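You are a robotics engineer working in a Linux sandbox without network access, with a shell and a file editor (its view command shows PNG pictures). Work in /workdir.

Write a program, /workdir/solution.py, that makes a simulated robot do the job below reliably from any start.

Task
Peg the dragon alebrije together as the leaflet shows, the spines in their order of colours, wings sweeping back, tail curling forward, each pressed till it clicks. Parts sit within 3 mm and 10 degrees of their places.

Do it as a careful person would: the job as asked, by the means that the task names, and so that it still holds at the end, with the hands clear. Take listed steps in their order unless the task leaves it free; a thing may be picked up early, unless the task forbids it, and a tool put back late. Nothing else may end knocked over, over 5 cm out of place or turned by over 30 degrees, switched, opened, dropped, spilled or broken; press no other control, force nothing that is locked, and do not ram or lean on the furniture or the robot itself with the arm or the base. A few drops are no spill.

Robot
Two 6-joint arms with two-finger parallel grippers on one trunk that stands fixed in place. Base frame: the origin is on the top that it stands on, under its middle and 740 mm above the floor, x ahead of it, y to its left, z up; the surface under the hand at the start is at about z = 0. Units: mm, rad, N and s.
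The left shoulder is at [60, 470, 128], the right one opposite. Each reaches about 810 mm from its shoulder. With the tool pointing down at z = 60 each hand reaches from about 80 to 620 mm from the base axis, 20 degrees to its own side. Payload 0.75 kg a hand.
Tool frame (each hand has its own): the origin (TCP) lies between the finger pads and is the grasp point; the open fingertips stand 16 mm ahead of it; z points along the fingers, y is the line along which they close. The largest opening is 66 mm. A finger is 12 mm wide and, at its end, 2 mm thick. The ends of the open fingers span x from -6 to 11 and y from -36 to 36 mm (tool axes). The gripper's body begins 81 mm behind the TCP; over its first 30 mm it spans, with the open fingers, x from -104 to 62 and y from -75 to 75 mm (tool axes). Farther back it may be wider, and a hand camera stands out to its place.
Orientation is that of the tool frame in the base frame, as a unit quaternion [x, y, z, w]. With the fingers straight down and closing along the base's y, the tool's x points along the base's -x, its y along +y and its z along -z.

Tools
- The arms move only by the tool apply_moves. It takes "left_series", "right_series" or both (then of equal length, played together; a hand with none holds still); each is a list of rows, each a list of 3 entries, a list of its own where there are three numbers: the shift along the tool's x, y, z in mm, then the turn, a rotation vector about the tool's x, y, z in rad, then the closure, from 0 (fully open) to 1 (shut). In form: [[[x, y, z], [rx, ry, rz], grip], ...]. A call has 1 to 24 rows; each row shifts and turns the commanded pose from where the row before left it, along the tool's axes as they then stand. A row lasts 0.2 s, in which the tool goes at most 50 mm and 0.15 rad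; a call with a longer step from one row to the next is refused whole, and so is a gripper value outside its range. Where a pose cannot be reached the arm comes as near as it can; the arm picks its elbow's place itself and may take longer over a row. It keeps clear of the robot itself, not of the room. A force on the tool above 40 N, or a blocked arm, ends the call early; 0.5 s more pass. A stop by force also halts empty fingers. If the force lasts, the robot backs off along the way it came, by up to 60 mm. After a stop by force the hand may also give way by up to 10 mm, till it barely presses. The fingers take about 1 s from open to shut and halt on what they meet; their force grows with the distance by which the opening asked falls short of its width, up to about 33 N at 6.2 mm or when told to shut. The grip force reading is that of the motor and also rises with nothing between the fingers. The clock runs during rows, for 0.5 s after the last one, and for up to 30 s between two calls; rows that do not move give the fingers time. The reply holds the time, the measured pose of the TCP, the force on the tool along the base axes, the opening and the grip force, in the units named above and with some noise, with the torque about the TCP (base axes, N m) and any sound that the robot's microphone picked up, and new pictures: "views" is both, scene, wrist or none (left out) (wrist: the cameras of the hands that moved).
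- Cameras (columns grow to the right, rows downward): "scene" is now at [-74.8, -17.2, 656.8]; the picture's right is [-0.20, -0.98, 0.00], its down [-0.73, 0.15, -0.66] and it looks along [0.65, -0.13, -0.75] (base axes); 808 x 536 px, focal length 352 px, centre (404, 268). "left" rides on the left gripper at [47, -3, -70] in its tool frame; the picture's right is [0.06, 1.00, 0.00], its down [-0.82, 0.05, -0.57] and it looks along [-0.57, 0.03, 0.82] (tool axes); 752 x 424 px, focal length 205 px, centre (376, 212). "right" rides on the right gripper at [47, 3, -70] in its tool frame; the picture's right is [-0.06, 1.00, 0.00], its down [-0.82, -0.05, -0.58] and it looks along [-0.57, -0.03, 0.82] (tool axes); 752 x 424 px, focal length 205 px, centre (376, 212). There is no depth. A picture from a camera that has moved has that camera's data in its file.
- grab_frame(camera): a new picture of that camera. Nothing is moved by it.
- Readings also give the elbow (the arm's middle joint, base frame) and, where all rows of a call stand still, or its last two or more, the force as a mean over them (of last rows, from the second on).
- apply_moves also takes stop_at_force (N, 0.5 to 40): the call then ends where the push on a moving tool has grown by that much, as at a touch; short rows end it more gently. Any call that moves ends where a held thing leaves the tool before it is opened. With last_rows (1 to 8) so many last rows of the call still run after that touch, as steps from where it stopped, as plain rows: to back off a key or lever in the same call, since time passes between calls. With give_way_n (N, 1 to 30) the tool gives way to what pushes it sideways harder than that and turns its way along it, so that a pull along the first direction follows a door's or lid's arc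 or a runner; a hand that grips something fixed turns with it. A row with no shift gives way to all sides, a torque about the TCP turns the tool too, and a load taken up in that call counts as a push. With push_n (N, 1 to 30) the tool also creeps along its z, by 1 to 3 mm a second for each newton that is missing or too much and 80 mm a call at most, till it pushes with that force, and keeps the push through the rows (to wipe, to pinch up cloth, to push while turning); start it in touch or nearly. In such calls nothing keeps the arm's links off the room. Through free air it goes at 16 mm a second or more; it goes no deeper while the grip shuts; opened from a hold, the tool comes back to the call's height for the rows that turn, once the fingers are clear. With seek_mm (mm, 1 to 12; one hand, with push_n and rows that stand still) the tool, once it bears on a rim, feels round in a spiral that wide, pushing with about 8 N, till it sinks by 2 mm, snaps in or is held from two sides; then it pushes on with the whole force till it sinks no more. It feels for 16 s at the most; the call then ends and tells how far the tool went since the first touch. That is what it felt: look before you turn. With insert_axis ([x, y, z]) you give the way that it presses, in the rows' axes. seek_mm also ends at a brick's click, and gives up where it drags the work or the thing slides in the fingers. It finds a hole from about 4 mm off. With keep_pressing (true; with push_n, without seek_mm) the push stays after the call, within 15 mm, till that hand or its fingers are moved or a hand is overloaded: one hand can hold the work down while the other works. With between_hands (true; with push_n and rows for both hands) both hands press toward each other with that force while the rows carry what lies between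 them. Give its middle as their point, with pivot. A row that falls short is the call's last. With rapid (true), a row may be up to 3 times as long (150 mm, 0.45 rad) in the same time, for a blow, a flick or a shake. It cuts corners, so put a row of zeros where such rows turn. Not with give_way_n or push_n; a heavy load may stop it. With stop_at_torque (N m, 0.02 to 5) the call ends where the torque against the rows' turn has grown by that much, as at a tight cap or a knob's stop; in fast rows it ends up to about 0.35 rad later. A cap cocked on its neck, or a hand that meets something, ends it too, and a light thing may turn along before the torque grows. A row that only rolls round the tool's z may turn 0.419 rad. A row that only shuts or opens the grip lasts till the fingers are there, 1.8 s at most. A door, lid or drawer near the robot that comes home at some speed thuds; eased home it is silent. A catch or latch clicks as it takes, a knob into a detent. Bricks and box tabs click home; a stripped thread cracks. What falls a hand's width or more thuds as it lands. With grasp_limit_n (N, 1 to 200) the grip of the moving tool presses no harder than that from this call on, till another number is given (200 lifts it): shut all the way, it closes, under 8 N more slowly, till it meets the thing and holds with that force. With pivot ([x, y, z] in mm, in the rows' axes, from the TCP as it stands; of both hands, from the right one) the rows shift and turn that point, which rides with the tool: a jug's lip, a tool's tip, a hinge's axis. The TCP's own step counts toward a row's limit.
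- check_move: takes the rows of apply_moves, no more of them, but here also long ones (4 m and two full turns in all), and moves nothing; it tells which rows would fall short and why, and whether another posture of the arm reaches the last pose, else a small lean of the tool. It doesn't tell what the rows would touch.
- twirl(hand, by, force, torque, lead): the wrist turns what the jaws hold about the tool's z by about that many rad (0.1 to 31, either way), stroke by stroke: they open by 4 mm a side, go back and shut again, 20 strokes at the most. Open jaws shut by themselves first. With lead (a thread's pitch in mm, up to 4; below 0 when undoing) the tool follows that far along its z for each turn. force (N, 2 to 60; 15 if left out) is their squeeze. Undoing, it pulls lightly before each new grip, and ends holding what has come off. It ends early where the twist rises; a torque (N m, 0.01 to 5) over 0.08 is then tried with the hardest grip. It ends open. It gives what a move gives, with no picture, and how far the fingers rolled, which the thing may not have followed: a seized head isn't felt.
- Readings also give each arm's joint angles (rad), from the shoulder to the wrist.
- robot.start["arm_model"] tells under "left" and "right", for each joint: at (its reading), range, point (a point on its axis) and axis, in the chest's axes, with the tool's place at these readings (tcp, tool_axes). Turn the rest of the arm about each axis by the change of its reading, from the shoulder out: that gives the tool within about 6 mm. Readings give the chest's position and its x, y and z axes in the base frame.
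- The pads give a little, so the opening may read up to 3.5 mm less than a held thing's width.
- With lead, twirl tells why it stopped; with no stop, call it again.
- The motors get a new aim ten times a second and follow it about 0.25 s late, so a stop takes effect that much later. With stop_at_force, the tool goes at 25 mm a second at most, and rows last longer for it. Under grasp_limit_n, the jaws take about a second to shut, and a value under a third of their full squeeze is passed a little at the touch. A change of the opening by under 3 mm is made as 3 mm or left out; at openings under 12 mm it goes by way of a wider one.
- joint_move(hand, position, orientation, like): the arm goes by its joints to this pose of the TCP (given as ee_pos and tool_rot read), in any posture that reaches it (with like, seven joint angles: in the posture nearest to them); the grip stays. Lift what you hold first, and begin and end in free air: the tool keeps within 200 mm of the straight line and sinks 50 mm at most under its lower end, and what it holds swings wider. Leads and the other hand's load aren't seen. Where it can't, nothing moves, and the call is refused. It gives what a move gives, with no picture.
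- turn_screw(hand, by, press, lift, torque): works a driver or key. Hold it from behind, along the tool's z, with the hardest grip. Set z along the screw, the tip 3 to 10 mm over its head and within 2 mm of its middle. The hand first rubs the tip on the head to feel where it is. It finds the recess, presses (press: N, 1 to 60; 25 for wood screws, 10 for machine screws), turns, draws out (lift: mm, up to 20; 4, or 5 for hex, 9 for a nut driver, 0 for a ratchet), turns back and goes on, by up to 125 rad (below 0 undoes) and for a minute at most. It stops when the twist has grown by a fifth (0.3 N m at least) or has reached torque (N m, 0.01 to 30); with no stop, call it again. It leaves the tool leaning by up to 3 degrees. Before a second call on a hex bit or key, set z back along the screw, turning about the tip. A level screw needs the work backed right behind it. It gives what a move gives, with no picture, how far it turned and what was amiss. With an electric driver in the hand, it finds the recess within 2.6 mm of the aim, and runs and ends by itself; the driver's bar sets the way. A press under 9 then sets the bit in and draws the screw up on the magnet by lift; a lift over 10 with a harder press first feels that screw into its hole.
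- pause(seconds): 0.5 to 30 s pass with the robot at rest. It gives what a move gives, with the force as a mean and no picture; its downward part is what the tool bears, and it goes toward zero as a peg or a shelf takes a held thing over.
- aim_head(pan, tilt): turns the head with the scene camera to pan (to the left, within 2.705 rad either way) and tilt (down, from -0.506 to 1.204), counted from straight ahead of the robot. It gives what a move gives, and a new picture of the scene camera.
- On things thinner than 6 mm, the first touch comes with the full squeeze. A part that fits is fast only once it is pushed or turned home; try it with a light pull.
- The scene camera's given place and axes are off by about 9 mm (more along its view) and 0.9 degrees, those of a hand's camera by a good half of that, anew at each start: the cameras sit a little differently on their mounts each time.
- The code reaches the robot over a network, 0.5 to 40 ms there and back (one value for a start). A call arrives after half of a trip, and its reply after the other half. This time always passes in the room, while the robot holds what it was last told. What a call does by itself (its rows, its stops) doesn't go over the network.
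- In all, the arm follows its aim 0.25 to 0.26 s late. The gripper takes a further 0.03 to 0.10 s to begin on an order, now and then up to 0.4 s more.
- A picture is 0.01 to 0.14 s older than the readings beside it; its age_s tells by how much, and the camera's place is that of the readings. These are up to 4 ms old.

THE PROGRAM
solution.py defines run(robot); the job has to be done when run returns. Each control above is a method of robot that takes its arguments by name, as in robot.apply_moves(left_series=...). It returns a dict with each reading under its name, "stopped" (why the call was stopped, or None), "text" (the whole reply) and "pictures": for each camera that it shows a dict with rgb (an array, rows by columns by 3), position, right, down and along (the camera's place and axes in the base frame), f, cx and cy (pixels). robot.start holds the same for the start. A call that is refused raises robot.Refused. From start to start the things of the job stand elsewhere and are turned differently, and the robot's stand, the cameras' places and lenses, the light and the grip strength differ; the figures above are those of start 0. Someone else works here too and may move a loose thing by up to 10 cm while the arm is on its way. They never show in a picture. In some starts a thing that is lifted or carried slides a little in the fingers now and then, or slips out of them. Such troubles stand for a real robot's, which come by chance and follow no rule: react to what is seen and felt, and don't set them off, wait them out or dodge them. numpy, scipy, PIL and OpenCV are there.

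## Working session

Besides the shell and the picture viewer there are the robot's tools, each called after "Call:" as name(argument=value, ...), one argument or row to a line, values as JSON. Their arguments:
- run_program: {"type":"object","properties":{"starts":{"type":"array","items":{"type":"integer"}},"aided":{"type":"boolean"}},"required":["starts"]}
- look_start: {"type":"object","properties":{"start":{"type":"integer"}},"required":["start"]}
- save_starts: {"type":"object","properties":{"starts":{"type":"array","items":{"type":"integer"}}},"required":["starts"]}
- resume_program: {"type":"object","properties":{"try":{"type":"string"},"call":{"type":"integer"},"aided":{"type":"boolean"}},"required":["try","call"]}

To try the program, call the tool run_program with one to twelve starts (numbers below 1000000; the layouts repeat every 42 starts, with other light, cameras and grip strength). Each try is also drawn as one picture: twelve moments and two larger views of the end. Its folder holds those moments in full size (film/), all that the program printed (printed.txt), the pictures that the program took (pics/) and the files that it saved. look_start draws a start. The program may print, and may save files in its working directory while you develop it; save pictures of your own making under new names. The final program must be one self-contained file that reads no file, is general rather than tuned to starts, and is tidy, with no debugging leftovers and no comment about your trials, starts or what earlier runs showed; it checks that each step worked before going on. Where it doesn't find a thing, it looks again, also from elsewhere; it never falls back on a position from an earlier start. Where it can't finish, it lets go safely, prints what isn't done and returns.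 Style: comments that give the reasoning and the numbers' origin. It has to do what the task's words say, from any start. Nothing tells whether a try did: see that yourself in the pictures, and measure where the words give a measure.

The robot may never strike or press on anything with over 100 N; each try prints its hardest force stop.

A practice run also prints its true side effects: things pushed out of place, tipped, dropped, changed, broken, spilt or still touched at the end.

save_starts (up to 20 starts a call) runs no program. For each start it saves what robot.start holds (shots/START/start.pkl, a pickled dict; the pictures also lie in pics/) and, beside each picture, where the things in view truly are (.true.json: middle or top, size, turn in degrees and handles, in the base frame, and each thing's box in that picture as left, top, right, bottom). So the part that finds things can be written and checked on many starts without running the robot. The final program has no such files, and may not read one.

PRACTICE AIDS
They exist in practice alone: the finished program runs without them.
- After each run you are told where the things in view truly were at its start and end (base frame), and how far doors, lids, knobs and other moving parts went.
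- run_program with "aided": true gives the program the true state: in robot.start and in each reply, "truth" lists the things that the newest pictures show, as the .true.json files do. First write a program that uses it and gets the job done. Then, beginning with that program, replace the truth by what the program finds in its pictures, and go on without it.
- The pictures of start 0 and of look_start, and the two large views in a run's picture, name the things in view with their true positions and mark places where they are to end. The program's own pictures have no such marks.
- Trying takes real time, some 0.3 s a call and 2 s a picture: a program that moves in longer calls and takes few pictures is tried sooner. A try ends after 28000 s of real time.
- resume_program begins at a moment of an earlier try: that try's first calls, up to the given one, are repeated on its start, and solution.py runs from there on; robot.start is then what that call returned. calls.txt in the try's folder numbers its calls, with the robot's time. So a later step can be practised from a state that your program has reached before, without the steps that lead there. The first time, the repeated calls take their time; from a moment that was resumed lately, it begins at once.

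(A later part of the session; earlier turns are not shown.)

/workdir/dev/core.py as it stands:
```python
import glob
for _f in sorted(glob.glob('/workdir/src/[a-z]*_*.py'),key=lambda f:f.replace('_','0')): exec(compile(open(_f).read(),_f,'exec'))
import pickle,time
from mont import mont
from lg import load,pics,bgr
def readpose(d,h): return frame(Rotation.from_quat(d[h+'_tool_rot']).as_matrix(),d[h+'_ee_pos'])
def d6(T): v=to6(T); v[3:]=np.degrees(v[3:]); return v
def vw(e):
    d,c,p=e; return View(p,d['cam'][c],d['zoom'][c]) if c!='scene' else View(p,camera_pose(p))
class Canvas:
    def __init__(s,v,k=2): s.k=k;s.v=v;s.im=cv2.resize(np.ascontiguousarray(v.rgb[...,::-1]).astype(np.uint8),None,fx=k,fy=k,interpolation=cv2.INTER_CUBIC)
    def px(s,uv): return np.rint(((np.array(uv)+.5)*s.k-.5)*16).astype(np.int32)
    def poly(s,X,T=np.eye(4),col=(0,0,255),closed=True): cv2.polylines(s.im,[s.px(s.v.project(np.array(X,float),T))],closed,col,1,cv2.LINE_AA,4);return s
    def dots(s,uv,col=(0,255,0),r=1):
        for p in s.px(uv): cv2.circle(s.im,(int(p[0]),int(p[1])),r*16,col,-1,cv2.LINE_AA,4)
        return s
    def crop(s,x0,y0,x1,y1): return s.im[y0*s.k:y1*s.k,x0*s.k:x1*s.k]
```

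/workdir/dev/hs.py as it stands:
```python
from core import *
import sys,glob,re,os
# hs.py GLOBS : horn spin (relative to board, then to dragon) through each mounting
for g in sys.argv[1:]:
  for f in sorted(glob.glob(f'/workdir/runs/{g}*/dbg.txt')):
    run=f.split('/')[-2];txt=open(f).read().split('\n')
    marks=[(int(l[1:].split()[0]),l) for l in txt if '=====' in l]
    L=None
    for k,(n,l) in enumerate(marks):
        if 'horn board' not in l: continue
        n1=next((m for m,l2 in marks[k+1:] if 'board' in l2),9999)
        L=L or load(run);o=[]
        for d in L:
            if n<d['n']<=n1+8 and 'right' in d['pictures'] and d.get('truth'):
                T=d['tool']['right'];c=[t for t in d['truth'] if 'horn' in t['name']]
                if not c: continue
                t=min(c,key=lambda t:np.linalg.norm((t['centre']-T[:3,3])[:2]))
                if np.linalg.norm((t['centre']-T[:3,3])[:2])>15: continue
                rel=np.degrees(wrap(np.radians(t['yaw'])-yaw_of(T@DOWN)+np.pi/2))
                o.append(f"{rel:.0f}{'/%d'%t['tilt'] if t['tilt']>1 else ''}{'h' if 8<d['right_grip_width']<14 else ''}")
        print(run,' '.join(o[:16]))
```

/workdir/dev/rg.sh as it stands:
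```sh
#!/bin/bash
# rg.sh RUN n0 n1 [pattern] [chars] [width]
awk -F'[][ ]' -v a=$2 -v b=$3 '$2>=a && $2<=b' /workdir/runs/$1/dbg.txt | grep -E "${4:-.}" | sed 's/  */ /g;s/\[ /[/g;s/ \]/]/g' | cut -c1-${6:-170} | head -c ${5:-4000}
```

Call:
run_program(
  starts=[1016,1017,1018,1019,1020,1022,1023,1024,1025,1026,1027,1028],
  aided=true,
)

```text
start 1016: the program ran to its end; ended at 809 s after 567 calls; force stops 0; side effects: none; picture: runs/052_start1016/film.png
truly, at the start (base frame, mm): dragon body middle [276.0, -155.0, 62.0], turned -14.0 degrees; red spine middle [255.0, 257.0, 28.0], turned -93.0 degrees; orange spine middle [194.0, 235.0, 31.0], turned -93.0 degrees; yellow spine middle [250.0, 157.0, 34.0], turned -93.0 degrees; green spine middle [189.0, 135.0, 35.0], turned -93.0 degrees; blue spine middle [196.0, 285.0, 34.0], turned -93.0 degrees; purple spine middle [252.0, 207.0, 31.0], turned -93.0 degrees; pink spine middle [191.0, 185.0, 28.0], turned -93.0 degrees; white horn middle [374.0, -435.0, 34.0], turned -55.0 degrees; yellow ear middle [316.0, -353.0, 39.0], turned -55.0 degrees; orange wing middle [368.0, -356.0, 56.0], turned -55.0 degrees; white horn middle [403.0, -476.0, 34.0], turned -55.0 degrees; yellow ear middle [345.0, -394.0, 39.0], turned -55.0 degrees; orange wing middle [400.0, -333.0, 56.0], turned -55.0 degrees; green tail middle [451.0, -432.0, 63.0], turned -55.0 degrees; wing drying board middle [388.0, -394.0, 9.0], turned -55.0 degrees
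truly, at the end (base frame, mm): dragon body middle [193.0, -69.0, 62.0], turned 16.0 degrees; red spine middle [157.0, -79.0, 96.0], turned 16.0 degrees; orange spine middle [181.0, -73.0, 101.0], turned 16.0 degrees; yellow spine middle [204.0, -66.0, 104.0], turned 16.0 degrees; green spine middle [228.0, -59.0, 105.0], turned 16.0 degrees; blue spine middle [251.0, -52.0, 103.0], turned 17.0 degrees; purple spine middle [275.0, -45.0, 99.0], turned 16.0 degrees; pink spine middle [298.0, -38.0, 94.0], turned 17.0 degrees; white horn middle [73.0, -90.0, 137.0], turned 14.0 degrees; yellow ear middle [106.0, -74.0, 145.0], turned 16.0 degrees; orange wing middle [217.0, -92.0, 125.0], turned 16.0 degrees; white horn middle [80.0, -116.0, 137.0], turned 16.0 degrees; yellow ear middle [117.0, -112.0, 145.0], turned 16.0 degrees; orange wing middle [201.0, -36.0, 125.0], turned 16.0 degrees; green tail middle [342.0, -26.0, 124.0], turned 16.0 degrees; wing drying board middle [388.0, -392.0, 9.0], turned -55.0 degrees
All parts have clicked home.

start 1017: the program ran to its end; ended at 815 s after 567 calls; force stops 0; side effects: none; picture: runs/052_start1017/film.png
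truly, at the start (base frame, mm): dragon body middle [219.0, -46.0, 62.0], turned 51.0 degrees; red spine middle [432.0, 322.0, 28.0], turned -99.0 degrees; orange spine middle [369.0, 306.0, 31.0], turned -99.0 degrees; yellow spine middle [417.0, 223.0, 34.0], turned -99.0 degrees; green spine middle [354.0, 207.0, 35.0], turned -99.0 degrees; blue spine middle [377.0, 356.0, 34.0], turned -99.0 degrees; purple spine middle [425.0, 272.0, 31.0], turned -99.0 degrees; pink spine middle [361.0, 257.0, 28.0], turned -99.0 degrees; white horn middle [239.0, -401.0, 34.0], turned -95.0 degrees; yellow ear middle [248.0, -302.0, 39.0], turned -95.0 degrees; orange wing middle [285.0, -337.0, 56.0], turned -95.0 degrees; white horn middle [235.0, -451.0, 34.0], turned -95.0 degrees; yellow ear middle [244.0, -352.0, 39.0], turned -95.0 degrees; orange wing middle [325.0, -341.0, 56.0], turned -95.0 degrees; green tail middle [300.0, -449.0, 63.0], turned -95.0 degrees; spine drying board middle [395.0, 277.0, 9.0], turned -99.0 degrees
truly, at the end (base frame, mm): dragon body middle [147.0, -97.0, 62.0], turned 55.0 degrees; red spine middle [126.0, -128.0, 96.0], turned 55.0 degrees; orange spine middle [140.0, -108.0, 101.0], turned 55.0 degrees; yellow spine middle [154.0, -88.0, 104.0], turned 55.0 degrees; green spine middle [168.0, -68.0, 105.0], turned 55.0 degrees; blue spine middle [182.0, -48.0, 103.0], turned 55.0 degrees; purple spine middle [196.0, -27.0, 99.0], turned 56.0 degrees; pink spine middle [210.0, -7.0, 94.0], turned 56.0 degrees; white horn middle [67.0, -189.0, 137.0], turned 48.0 degrees; yellow ear middle [82.0, -156.0, 145.0], turned 55.0 degrees; orange wing middle [180.0, -100.0, 125.0], turned 55.0 degrees; white horn middle [89.0, -205.0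, 137.0], turned 55.0 degrees; yellow ear middle [115.0, -179.0, 145.0], turned 55.0 degrees; orange wing middle [133.0, -67.0, 125.0], turned 55.0 degrees; green tail middle [236.0, 30.0, 124.0], turned 55.0 degrees; wing drying board middle [277.0, -376.0, 9.0], turned -95.0 degrees
All parts have clicked home.

start 1018: the program ran to its end; ended at 806 s after 529 calls; force stops 0; side effects: none; picture: runs/052_start1018/film.png
truly, at the start (base frame, mm): dragon body middle [292.0, -106.0, 62.0], turned 74.0 degrees; red spine middle [225.0, 263.0, 28.0], turned -106.0 degrees; orange spine middle [161.0, 256.0, 31.0], turned -106.0 degrees; yellow spine middle [197.0, 167.0, 34.0], turned -106.0 degrees; green spine middle [132.0, 160.0, 35.0], turned -106.0 degrees; blue spine middle [175.0, 304.0, 34.0], turned -106.0 degrees; purple spine middle [211.0, 215.0, 31.0], turned -106.0 degrees; pink spine middle [147.0, 208.0, 28.0], turned -106.0 degrees; white horn middle [262.0, -420.0, 34.0], turned -126.0 degrees; yellow ear middle [321.0, -339.0, 39.0], turned -126.0 degrees; orange wing middle [334.0, -389.0, 56.0], turned -126.0 degrees; white horn middle [232.0, -460.0, 34.0], turned -126.0 degrees; yellow ear middle [291.0, -380.0, 39.0], turned -126.0 degrees; orange wing middle [366.0, -413.0, 56.0], turned -126.0 degrees; green tail middle [289.0, -492.0, 63.0], turned -126.0 degrees; wing drying board middle [305.0, -420.0, 9.0], turned -126.0 degrees
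truly, at the end (base frame, mm): dragon body middle [268.0, -162.0, 62.0], turned 75.0 degrees; red spine middle [259.0, -199.0, 96.0], turned 75.0 degrees; orange spine middle [265.0, -175.0, 101.0], turned 75.0 degrees; yellow spine middle [271.0, -151.0, 104.0], turned 75.0 degrees; green spine middle [278.0, -128.0, 105.0], turned 75.0 degrees; blue spine middle [284.0, -104.0, 103.0], turned 75.0 degrees; purple spine middle [290.0, -80.0, 99.0], turned 75.0 degrees; pink spine middle [296.0, -56.0, 94.0], turned 75.0 degrees; white horn middle [224.0, -276.0, 137.0], turned 86.0 degrees; yellow ear middle [227.0, -240.0, 145.0], turned 75.0 degrees; orange wing middle [301.0, -154.0, 125.0], turned 75.0 degrees; white horn middle [251.0, -283.0, 137.0], turned 76.0 degrees; yellow ear middle [266.0, -250.0, 145.0], turned 75.0 degrees; orange wing middle [245.0, -139.0, 125.0], turned 75.0 degrees; green tail middle [308.0, -13.0, 124.0], turned 75.0 degrees; wing drying board middle [305.0, -420.0, 9.0], turned -126.0 degrees
All parts have clicked home.

start 1019: the program ran to its end; ended at 879 s after 595 calls; force stops 1, the hardest at 44 N; side effects: none; picture: runs/052_start1019/film.png
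truly, at the start (base frame, mm): dragon body middle [252.0, 61.0, 62.0], turned 158.0 degrees; red spine middle [336.0, 409.0, 28.0], turned -100.0 degrees; orange spine middle [272.0, 395.0, 31.0], turned -100.0 degrees; yellow spine middle [318.0, 310.0, 34.0], turned -100.0 degrees; green spine middle [255.0, 296.0, 35.0], turned -100.0 degrees; blue spine middle [281.0, 444.0, 34.0], turned -100.0 degrees; purple spine middle [327.0, 359.0, 31.0], turned -100.0 degrees; pink spine middle [263.0, 345.0, 28.0], turned -100.0 degrees; white horn middle [238.0, -347.0, 34.0], turned -113.0 degrees; yellow ear middle [277.0, -255.0, 39.0], turned -113.0 degrees; orange wing middle [301.0, -300.0, 56.0], turned -113.0 degrees; white horn middle [219.0, -393.0, 34.0], turned -113.0 degrees; yellow ear middle [257.0, -301.0, 39.0], turned -113.0 degrees; orange wing middle [338.0, -315.0, 56.0], turned -113.0 degrees; green tail middle [282.0, -411.0, 63.0], turned -113.0 degrees; spine drying board middle [297.0, 365.0, 9.0], turned -100.0 degrees
truly, at the end (base frame, mm): dragon body middle [304.0, -126.0, 62.0], turned 147.0 degrees; red spine middle [335.0, -146.0, 96.0], turned 147.0 degrees; orange spine middle [315.0, -133.0, 101.0], turned 147.0 degrees; yellow spine middle [294.0, -120.0, 104.0], turned 147.0 degrees; green spine middle [274.0, -107.0, 105.0], turned 147.0 degrees; blue spine middle [253.0, -93.0, 103.0], turned 147.0 degrees; purple spine middle [232.0, -80.0, 99.0], turned 147.0 degrees; pink spine middle [212.0, -67.0, 94.0], turned 147.0 degrees; white horn middle [399.0, -203.0, 137.0], turned 152.0 degrees; yellow ear middle [365.0, -189.0, 145.0], turned 147.0 degrees; orange wing middle [306.0, -93.0, 125.0], turned 147.0 degrees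; white horn middle [413.0, -180.0, 137.0], turned 151.0 degrees; yellow ear middle [387.0, -156.0, 145.0], turned 147.0 degrees; orange wing middle [274.0, -142.0, 125.0], turned 147.0 degrees; green tail middle [174.0, -42.0, 124.0], turned 147.0 degrees; spine drying board middle [303.0, 364.0, 9.0], turned -100.0 degrees
pink spine: the left arm was stopped (stopped in row 6 (left hand): the force on the tool passed its limit at 44 N (the readings are from after the stop); the commanded pose is now the measured one)
All parts have clicked home.

start 1020: the program ran to its end; ended at 819 s after 535 calls; force stops 0; side effects: none; picture: runs/052_start1020/film.png
truly, at the start (base frame, mm): dragon body middle [299.0, 32.0, 62.0], turned 95.0 degrees; red spine middle [276.0, 386.0, 28.0], turned -93.0 degrees; orange spine middle [214.0, 365.0, 31.0], turned -93.0 degrees; yellow spine middle [270.0, 286.0, 34.0], turned -93.0 degrees; green spine middle [208.0, 265.0, 35.0], turned -93.0 degrees; blue spine middle [217.0, 414.0, 34.0], turned -93.0 degrees; purple spine middle [273.0, 336.0, 31.0], turned -93.0 degrees; pink spine middle [211.0, 315.0, 28.0], turned -93.0 degrees; white horn middle [299.0, -335.0, 34.0], turned -84.0 degrees; yellow ear middle [288.0, -236.0, 39.0], turned -84.0 degrees; orange wing middle [332.0, -264.0, 56.0], turned -84.0 degrees; white horn middle [304.0, -385.0, 34.0], turned -84.0 degrees; yellow ear middle [294.0, -286.0, 39.0], turned -84.0 degrees; orange wing middle [371.0, -259.0, 56.0], turned -84.0 degrees; green tail middle [368.0, -370.0, 63.0], turned -84.0 degrees; spine drying board middle [243.0, 338.0, 9.0], turned -93.0 degrees
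truly, at the end (base frame, mm): dragon body middle [291.0, -36.0, 62.0], turned 152.0 degrees; red spine middle [324.0, -53.0, 96.0], turned 152.0 degrees; orange spine middle [302.0, -42.0, 101.0], turned 152.0 degrees; yellow spine middle [281.0, -31.0, 104.0], turned 152.0 degrees; green spine middle [259.0, -19.0, 105.0], turned 152.0 degrees; blue spine middle [237.0, -8.0, 103.0], turned 152.0 degrees; purple spine middle [216.0, 3.0, 99.0], turned 152.0 degrees; pink spine middle [194.0, 15.0, 94.0], turned 152.0 degrees; white horn middle [392.0, -104.0, 137.0], turned 152.0 degrees; yellow ear middle [357.0, -93.0, 145.0], turned 152.0 degrees; orange wing middle [290.0, -3.0, 125.0], turned 152.0 degrees; white horn middle [405.0, -80.0, 137.0], turned 154.0 degrees; yellow ear middle [376.0, -58.0, 145.0], turned 152.0 degrees; orange wing middle [263.0, -54.0, 125.0], turned 152.0 degrees; green tail middle [154.0, 36.0, 124.0], turned 152.0 degrees; spine drying board middle [246.0, 336.0, 9.0], turned -94.0 degrees
All parts have clicked home.

start 1022: the program ran to its end; ended at 845 s after 585 calls; force stops 0; side effects: none; picture: runs/052_start1022/film.png
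truly, at the start (base frame, mm): dragon body middle [305.0, -84.0, 62.0], turned 157.0 degrees; red spine middle [250.0, 279.0, 28.0], turned -93.0 degrees; orange spine middle [189.0, 257.0, 31.0], turned -93.0 degrees; yellow spine middle [245.0, 179.0, 34.0], turned -93.0 degrees; green spine middle [183.0, 157.0, 35.0], turned -93.0 degrees; blue spine middle [191.0, 307.0, 34.0], turned -93.0 degrees; purple spine middle [247.0, 229.0, 31.0], turned -93.0 degrees; pink spine middle [186.0, 207.0, 28.0], turned -93.0 degrees; white horn middle [335.0, -446.0, 34.0], turned -118.0 degrees; yellow ear middle [382.0, -357.0, 39.0], turned -118.0 degrees; orange wing middle [402.0, -405.0, 56.0], turned -118.0 degrees; white horn middle [311.0, -490.0, 34.0], turned -118.0 degrees; yellow ear middle [358.0, -401.0, 39.0], turned -118.0 degrees; orange wing middle [437.0, -423.0, 56.0], turned -118.0 degrees; green tail middle [372.0, -513.0, 63.0], turned -118.0 degrees; wing drying board middle [377.0, -440.0, 9.0], turned -118.0 degrees
truly, at the end (base frame, mm): dragon body middle [240.0, -59.0, 62.0], turned 136.0 degrees; red spine middle [267.0, -85.0, 96.0], turned 137.0 degrees; orange spine middle [250.0, -68.0, 101.0], turned 136.0 degrees; yellow spine middle [232.0, -51.0, 104.0], turned 136.0 degrees; green spine middle [214.0, -34.0, 105.0], turned 136.0 degrees; blue spine middle [197.0, -17.0, 103.0], turned 136.0 degrees; purple spine middle [179.0, 0.0, 99.0], turned 136.0 degrees; pink spine middle [161.0, 17.0, 94.0], turned 136.0 degrees; white horn middle [319.0, -153.0, 137.0], turned 141.0 degrees; yellow ear middle [288.0, -133.0, 145.0], turned 137.0 degrees; orange wing middle [248.0, -27.0, 125.0], turned 136.0 degrees; white horn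 middle [337.0, -134.0, 137.0], turned 137.0 degrees; yellow ear middle [316.0, -104.0, 145.0], turned 136.0 degrees; orange wing middle [208.0, -69.0, 125.0], turned 136.0 degrees; green tail middle [129.0, 48.0, 124.0], turned 136.0 degrees; wing drying board middle [385.0, -438.0, 9.0], turned -118.0 degrees
All parts have clicked home.

start 1023: the program ran to its end; ended at 789 s after 529 calls; force stops 0; side effects: none; picture: runs/052_start1023/film.png
truly, at the start (base frame, mm): dragon body middle [174.0, -52.0, 62.0], turned 106.0 degrees; red spine middle [291.0, 293.0, 28.0], turned -109.0 degrees; orange spine middle [226.0, 289.0, 31.0], turned -109.0 degrees; yellow spine middle [259.0, 199.0, 34.0], turned -109.0 degrees; green spine middle [194.0, 194.0, 35.0], turned -109.0 degrees; blue spine middle [242.0, 336.0, 34.0], turned -109.0 degrees; purple spine middle [275.0, 246.0, 31.0], turned -109.0 degrees; pink spine middle [210.0, 241.0, 28.0], turned -109.0 degrees; white horn middle [293.0, -418.0, 34.0], turned -93.0 degrees; yellow ear middle [299.0, -318.0, 39.0], turned -93.0 degrees; orange wing middle [337.0, -352.0, 56.0], turned -93.0 degrees; white horn middle [290.0, -468.0, 34.0], turned -93.0 degrees; yellow ear middle [296.0, -368.0, 39.0], turned -93.0 degrees; orange wing middle [377.0, -355.0, 56.0], turned -93.0 degrees; green tail middle [355.0, -464.0, 63.0], turned -93.0 degrees; leaflet middle [479.0, -39.0, 133.0], turned -86.0 degrees
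truly, at the end (base frame, mm): dragon body middle [201.0, -109.0, 62.0], turned 104.0 degrees; red spine middle [210.0, -146.0, 96.0], turned 104.0 degrees; orange spine middle [204.0, -122.0, 101.0], turned 104.0 degrees; yellow spine middle [198.0, -98.0, 104.0], turned 104.0 degrees; green spine middle [192.0, -74.0, 105.0], turned 104.0 degrees; blue spine middle [186.0, -51.0, 103.0], turned 104.0 degrees; purple spine middle [180.0, -27.0, 99.0], turned 104.0 degrees; pink spine middle [174.0, -3.0, 94.0], turned 104.0 degrees; white horn middle [217.0, -231.0, 137.0], turned 103.0 degrees; yellow ear middle [202.0, -197.0, 145.0], turned 104.0 degrees; orange wing middle [225.0, -86.0, 125.0], turned 104.0 degrees; white horn middle [243.0, -224.0, 137.0], turned 104.0 degrees; yellow ear middle [241.0, -187.0, 145.0], turned 104.0 degrees; orange wing middle [169.0, -100.0, 125.0], turned 104.0 degrees; green tail middle [163.0, 41.0, 124.0], turned 103.0 degrees; wing drying board middle [329.0, -393.0, 9.0], turned -92.0 degrees
All parts have clicked home.

start 1024: the program ran to its end; ended at 867 s after 582 calls; force stops 0; side effects: none; picture: runs/052_start1024/film.png
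truly, at the start (base frame, mm): dragon body middle [251.0, 11.0, 62.0], turned -160.0 degrees; red spine middle [291.0, 376.0, 28.0], turned -66.0 degrees; orange spine middle [246.0, 328.0, 31.0], turned -66.0 degrees; yellow spine middle [332.0, 285.0, 34.0], turned -66.0 degrees; green spine middle [287.0, 237.0, 35.0], turned -66.0 degrees; blue spine middle [226.0, 374.0, 34.0], turned -66.0 degrees; purple spine middle [311.0, 330.0, 31.0], turned -66.0 degrees; pink spine middle [267.0, 283.0, 28.0], turned -66.0 degrees; white horn middle [320.0, -391.0, 34.0], turned -111.0 degrees; yellow ear middle [356.0, -298.0, 39.0], turned -111.0 degrees; orange wing middle [382.0, -342.0, 56.0], turned -111.0 degrees; white horn middle [303.0, -438.0, 34.0], turned -111.0 degrees; yellow ear middle [338.0, -345.0, 39.0], turned -111.0 degrees; orange wing middle [419.0, -356.0, 56.0], turned -111.0 degrees; green tail middle [366.0, -454.0, 63.0], turned -111.0 degrees; spine drying board middle [284.0, 318.0, 9.0], turned -66.0 degrees
truly, at the end (base frame, mm): dragon body middle [254.0, -81.0, 62.0], turned 173.0 degrees; red spine middle [291.0, -85.0, 96.0], turned 173.0 degrees; orange spine middle [267.0, -82.0, 101.0], turned 173.0 degrees; yellow spine middle [242.0, -79.0, 104.0], turned 173.0 degrees; green spine middle [218.0, -76.0, 105.0], turned 173.0 degrees; blue spine middle [194.0, -73.0, 103.0], turned 172.0 degrees; purple spine middle [169.0, -70.0, 99.0], turned 173.0 degrees; pink spine middle [145.0, -67.0, 94.0], turned 172.0 degrees; white horn middle [373.0, -109.0, 137.0], turned 174.0 degrees; yellow ear middle [336.0, -111.0, 145.0], turned 173.0 degrees; orange wing middle [241.0, -50.0, 125.0], turned 173.0 degrees; white horn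 middle [376.0, -83.0, 137.0], turned 177.0 degrees; yellow ear middle [341.0, -72.0, 145.0], turned 172.0 degrees; orange wing middle [234.0, -107.0, 125.0], turned 173.0 degrees; green tail middle [100.0, -61.0, 124.0], turned 173.0 degrees; wing drying board middle [361.0, -379.0, 9.0], turned -111.0 degrees
All parts have clicked home.

start 1025: the program ran to its end; ended at 826 s after 575 calls; force stops 0; side effects: none; picture: runs/052_start1025/film.png
truly, at the start (base frame, mm): dragon body middle [304.0, 37.0, 62.0], turned -134.0 degrees; red spine middle [364.0, 423.0, 28.0], turned -105.0 degrees; orange spine middle [299.0, 414.0, 31.0], turned -105.0 degrees; yellow spine middle [338.0, 326.0, 34.0], turned -105.0 degrees; green spine middle [274.0, 317.0, 35.0], turned -105.0 degrees; blue spine middle [312.0, 462.0, 34.0], turned -105.0 degrees; purple spine middle [351.0, 374.0, 31.0], turned -105.0 degrees; pink spine middle [287.0, 365.0, 28.0], turned -105.0 degrees; white horn middle [242.0, -344.0, 34.0], turned -96.0 degrees; yellow ear middle [252.0, -244.0, 39.0], turned -96.0 degrees; orange wing middle [288.0, -280.0, 56.0], turned -96.0 degrees; white horn middle [237.0, -393.0, 34.0], turned -96.0 degrees; yellow ear middle [247.0, -294.0, 39.0], turned -96.0 degrees; orange wing middle [328.0, -284.0, 56.0], turned -96.0 degrees; green tail middle [302.0, -392.0, 63.0], turned -96.0 degrees; spine drying board middle [322.0, 382.0, 9.0], turned -105.0 degrees
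truly, at the end (base frame, mm): dragon body middle [261.0, -80.0, 62.0], turned 166.0 degrees; red spine middle [298.0, -89.0, 96.0], turned 167.0 degrees; orange spine middle [274.0, -83.0, 101.0], turned 166.0 degrees; yellow spine middle [250.0, -77.0, 104.0], turned 166.0 degrees; green spine middle [226.0, -71.0, 105.0], turned 166.0 degrees; blue spine middle [203.0, -65.0, 103.0], turned 166.0 degrees; purple spine middle [179.0, -59.0, 99.0], turned 166.0 degrees; pink spine middle [155.0, -53.0, 94.0], turned 166.0 degrees; white horn middle [376.0, -123.0, 137.0], turned 166.0 degrees; yellow ear middle [339.0, -120.0, 145.0], turned 166.0 degrees; orange wing middle [252.0, -48.0, 125.0], turned 166.0 degrees; white horn middle [382.0, -97.0, 137.0], turned 165.0 degrees; yellow ear middle [349.0, -82.0, 145.0], turned 166.0 degrees; orange wing middle [238.0, -104.0, 125.0], turned 165.0 degrees; green tail middle [111.0, -42.0, 124.0], turned 166.0 degrees; spine drying board middle [323.0, 382.0, 9.0], turned -105.0 degrees
All parts have clicked home.

start 1026: the program ran to its end; ended at 790 s after 555 calls; force stops 0; side effects: none; picture: runs/052_start1026/film.png
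truly, at the start (base frame, mm): dragon body middle [259.0, 49.0, 62.0], turned 155.0 degrees; red spine middle [355.0, 375.0, 28.0], turned -113.0 degrees; orange spine middle [290.0, 375.0, 31.0], turned -113.0 degrees; yellow spine middle [316.0, 283.0, 34.0], turned -113.0 degrees; green spine middle [251.0, 283.0, 35.0], turned -113.0 degrees; blue spine middle [309.0, 421.0, 34.0], turned -113.0 degrees; purple spine middle [336.0, 329.0, 31.0], turned -113.0 degrees; pink spine middle [271.0, 329.0, 28.0], turned -113.0 degrees; white horn middle [233.0, -312.0, 34.0], turned -120.0 degrees; yellow ear middle [283.0, -225.0, 39.0], turned -120.0 degrees; orange wing middle [301.0, -273.0, 56.0], turned -120.0 degrees; white horn middle [208.0, -355.0, 34.0], turned -120.0 degrees; yellow ear middle [258.0, -269.0, 39.0], turned -120.0 degrees; orange wing middle [336.0, -293.0, 56.0], turned -120.0 degrees; green tail middle [269.0, -381.0, 63.0], turned -120.0 degrees; spine drying board middle [308.0, 341.0, 9.0], turned -113.0 degrees
truly, at the end (base frame, mm): dragon body middle [325.0, -98.0, 62.0], turned 142.0 degrees; red spine middle [355.0, -121.0, 96.0], turned 142.0 degrees; orange spine middle [335.0, -106.0, 101.0], turned 142.0 degrees; yellow spine middle [316.0, -91.0, 104.0], turned 142.0 degrees; green spine middle [296.0, -76.0, 105.0], turned 143.0 degrees; blue spine middle [277.0, -61.0, 103.0], turned 142.0 degrees; purple spine middle [258.0, -46.0, 99.0], turned 142.0 degrees; pink spine middle [238.0, -31.0, 94.0], turned 142.0 degrees; white horn middle [413.0, -182.0, 137.0], turned 142.0 degrees; yellow ear middle [381.0, -166.0, 145.0], turned 142.0 degrees; orange wing middle [330.0, -64.0, 125.0], turned 142.0 degrees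; white horn middle [430.0, -161.0, 137.0], turned 147.0 degrees; yellow ear middle [405.0, -134.0, 145.0], turned 142.0 degrees; orange wing middle [294.0, -111.0, 125.0], turned 142.0 degrees; green tail middle [202.0, -3.0, 124.0], turned 142.0 degrees; spine drying board middle [312.0, 340.0, 9.0], turned -113.0 degrees
All parts have clicked home.

start 1027: the program ran to its end; ended at 809 s after 572 calls; force stops 0; side effects: none; picture: runs/052_start1027/film.png
truly, at the start (base frame, mm): dragon body middle [272.0, 45.0, 62.0], turned 23.0 degrees; red spine middle [397.0, 427.0, 28.0], turned -100.0 degrees; orange spine middle [334.0, 413.0, 31.0], turned -100.0 degrees; yellow spine middle [380.0, 328.0, 34.0], turned -100.0 degrees; green spine middle [316.0, 314.0, 35.0], turned -100.0 degrees; blue spine middle [342.0, 462.0, 34.0], turned -100.0 degrees; purple spine middle [388.0, 378.0, 31.0], turned -100.0 degrees; pink spine middle [325.0, 363.0, 28.0], turned -100.0 degrees; white horn middle [229.0, -379.0, 34.0], turned -96.0 degrees; yellow ear middle [239.0, -280.0, 39.0], turned -96.0 degrees; orange wing middle [276.0, -316.0, 56.0], turned -96.0 degrees; white horn middle [223.0, -429.0, 34.0], turned -96.0 degrees; yellow ear middle [234.0, -330.0, 39.0], turned -96.0 degrees; orange wing middle [315.0, -321.0, 56.0], turned -96.0 degrees; green tail middle [289.0, -428.0, 63.0], turned -96.0 degrees; spine drying board middle [359.0, 383.0, 9.0], turned -100.0 degrees
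truly, at the end (base frame, mm): dragon body middle [134.0, -104.0, 62.0], turned 55.0 degrees; red spine middle [113.0, -134.0, 96.0], turned 55.0 degrees; orange spine middle [127.0, -114.0, 101.0], turned 55.0 degrees; yellow spine middle [141.0, -94.0, 104.0], turned 55.0 degrees; green spine middle [154.0, -74.0, 105.0], turned 55.0 degrees; blue spine middle [168.0, -54.0, 103.0], turned 55.0 degrees; purple spine middle [182.0, -34.0, 99.0], turned 55.0 degrees; pink spine middle [196.0, -14.0, 94.0], turned 55.0 degrees; white horn middle [54.0, -196.0, 137.0], turned 54.0 degrees; yellow ear middle [69.0, -163.0, 145.0], turned 55.0 degrees; orange wing middle [167.0, -107.0, 125.0], turned 55.0 degrees; white horn middle [76.0, -211.0, 137.0], turned 53.0 degrees; yellow ear middle [102.0, -185.0, 145.0], turned 55.0 degrees; orange wing middle [120.0, -74.0, 125.0], turned 55.0 degrees; green tail middle [222.0, 24.0, 124.0], turned 55.0 degrees; spine drying board middle [364.0, 381.0, 9.0], turned -100.0 degrees
All parts have clicked home.

start 1028: the program ran to its end; ended at 834 s after 596 calls; force stops 0; side effects: none; picture: runs/052_start1028/film.png
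truly, at the start (base frame, mm): dragon body middle [252.0, -147.0, 62.0], turned -18.0 degrees; red spine middle [225.0, 245.0, 28.0], turned -79.0 degrees; orange spine middle [171.0, 209.0, 31.0], turned -79.0 degrees; yellow spine middle [244.0, 147.0, 34.0], turned -79.0 degrees; green spine middle [189.0, 111.0, 35.0], turned -79.0 degrees; blue spine middle [161.0, 258.0, 34.0], turned -79.0 degrees; purple spine middle [234.0, 196.0, 31.0], turned -79.0 degrees; pink spine middle [180.0, 160.0, 28.0], turned -79.0 degrees; white horn middle [323.0, -466.0, 34.0], turned -79.0 degrees; yellow ear middle [303.0, -368.0, 39.0], turned -79.0 degrees; orange wing middle [348.0, -392.0, 56.0], turned -79.0 degrees; white horn middle [333.0, -515.0, 34.0], turned -79.0 degrees; yellow ear middle [313.0, -417.0, 39.0], turned -79.0 degrees; orange wing middle [388.0, -384.0, 56.0], turned -79.0 degrees; green tail middle [395.0, -495.0, 63.0], turned -79.0 degrees; wing drying board middle [352.0, -435.0, 9.0], turned -79.0 degrees
truly, at the end (base frame, mm): dragon body middle [164.0, -57.0, 62.0], turned 14.0 degrees; red spine middle [128.0, -66.0, 96.0], turned 13.0 degrees; orange spine middle [152.0, -61.0, 101.0], turned 14.0 degrees; yellow spine middle [175.0, -55.0, 104.0], turned 14.0 degrees; green spine middle [199.0, -49.0, 105.0], turned 15.0 degrees; blue spine middle [223.0, -43.0, 103.0], turned 14.0 degrees; purple spine middle [247.0, -37.0, 99.0], turned 14.0 degrees; pink spine middle [271.0, -31.0, 94.0], turned 14.0 degrees; white horn middle [43.0, -73.0, 137.0], turned 4.0 degrees; yellow ear middle [76.0, -58.0, 145.0], turned 14.0 degrees; orange wing middle [187.0, -82.0, 125.0], turned 14.0 degrees; white horn middle [49.0, -100.0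, 137.0], turned 1.0 degrees; yellow ear middle [86.0, -97.0, 145.0], turned 14.0 degrees; orange wing middle [173.0, -25.0, 125.0], turned 14.0 degrees; green tail middle [315.0, -20.0, 124.0], turned 14.0 degrees; wing drying board middle [354.0, -432.0, 9.0], turned -78.0 degrees
All parts have clicked home.
```

```bash
cd /workdir; for s in 1018 1028 1017; do n=$(grep -m1 "===== horn" runs/052_start$s/dbg.txt | sed 's/^\[//;s/ .*//'); m=$(grep -m1 "===== ear" runs/052_start$s/dbg.txt | sed 's/^\[//;s/ .*//'); echo "# $s"; bash dev/rg.sh 052_start$s $n $m "SPUN|TWIST|PECK|press|cone|snap" 1500 100; done; cd dev; python hs.py 052_start1018 052_start1028 052_start1017; cd ..; grep -B7 -A3 "passed its limit" runs/052_start1019/dbg.txt | sed 's/  */ /g' | cut -c1-130 | head -14
```

```text
# 1018
[302 481] PECK horn (0, 0) 2 [-4.57 2.64 2.2 3.85 1.8 5.45 2.8 6.96 3.8]
[303 482] SPUN 1
[304 484] press 8 4.5 [4.24 7.69 7.94] 10.9
[305 485] press 12 4.6 [2.39 4.36 14.3] 10.9
[317 498] cone 7.7 [6.19 10.79 1.28]
[318 499] press 8 0.4 [5.44 9.46 8.18] 7.5
[319 501] REPLY None ['heard: snap']
[319 501] press 13 1.7 [3.36 5.68 14.45] 7.7
[347 541] PECK horn (0, 0) 3 [-5.58 3.23 3.2 3.74 2.8 6.04 3. 7.05 2.9]
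[348 542] SPUN 0
[349 544] REPLY None ['heard: snap']
[349 544] press 8 5.7 [4.6 7.43 7.88] 10.9
# 1028
[335 494] PECK horn (0, 0) 3 [-3.41 2.08 4.2 3.98 4. 5.99 3.7 7.99 4.4]
[336 495] SPUN -23
[336 495] TWIST 14
[338 498] REPLY None ['heard: snap']
[338 498] press 8 3.7 [-0.88 -0.1 10.12] 11.2
[362 531] PECK horn (0, 0) 4 [-5.88 3.13 4.3 5.03 3.9 7.03 3.6]
[363 532] SPUN -21
[363 532] TWIST 10
[365 534] REPLY None ['heard: snap']
[365 534] press 8 2.8 [-0.31 -0.17 10.09] 11.2
# 1017
[329 486] PECK horn (0, 0) 4 [-4.94 1.47 4.3 3.28 3.6 5.68 4.7 7.28 4.4]
[330 487] SPUN 0
[331 489] press 8 4.1 [0.59 0.63 11.34] 10.9
[332 490] press 12 5.2 [0.05 -0.1 14.88] 10.9
[342 502] cone 7.8 [0.5 -0.14 1.41]
[343 504] press 8 0.7 [0.81 2.95 11.16] 7.8
[344 505] REPLY None ['heard: snap']
[344 505] press 13 1.8 [0.55 1.44 15.99] 8.2
[374 545] PECK horn (0, 0) 5 [-3.82 2.68 4.2 5.09 5.2 6.78 3.8]
[375 546] SPUN 0
[376 547] REPLY None ['heard: snap']
[376 547] press 8 5.2 [0.26 -0.57 11.09] 10.9
052_start1018 1 1 1h 0h 1/2h 1/2h -0h 10 -0 -0 1h
052_start1018 -0 -0 1h 1h 1/2h 0/3h 1h
052_start1028 -1 -1 -0h -0h -24h -24h -24h -1 -1 -1h
052_start1028 -1 -1 -1h -1h -1h -24h -24h
052_start1017 -0 -0 0h 0h 0h 0h -0h -7 -0 -0
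052_start1017 -0 -0 -0h -0h -1h -1h -1h
[243 378] left dragon innov [-0.7 -0.16 -0.05 0.02 0.08 -0.03] True -> [255.7 62.64 157.5 ]
[255 387] hover [[-1.4, 0.5, -1.8], [0.4, 0.7, 0.4], [0.4, -0.3, 1.7], [0.4, -1.1, 1.1], [-0.9, 0.9, -2.2], [0.2, -0.3, 0.6]] [-0.
[258 390] PECK pink spine (0, 0) 4 [-3.36 2.9 4.5 4.31 4.1 6.62 3.9 ]
[259 391] press 8 5.2 [-0.4 0.69 11.14] 7.0
[260 393] press 13 5.2 [-1.39 1.99 15.73] 7.0
[261 395] press 18 5.3 [-1.48 4.3 20.53] 7.0
[262 396] press 24 7.1 [-2.25 6.57 23.66] 7.0
[263 398] REPLY stopped in row 6 (left hand): the force on the tool passed its limit at 44 N (the readings are from after the stop
[264 399] TROUBLE the left arm was stopped (stopped in row 6 (left hand): the force on the tool passed its limit at 44 N (the read
[264 399] ===== pink spine home
[264 399] travel left [280.53 463.66 299.07] room 114 0
[267 408] PIC 58 scene
```

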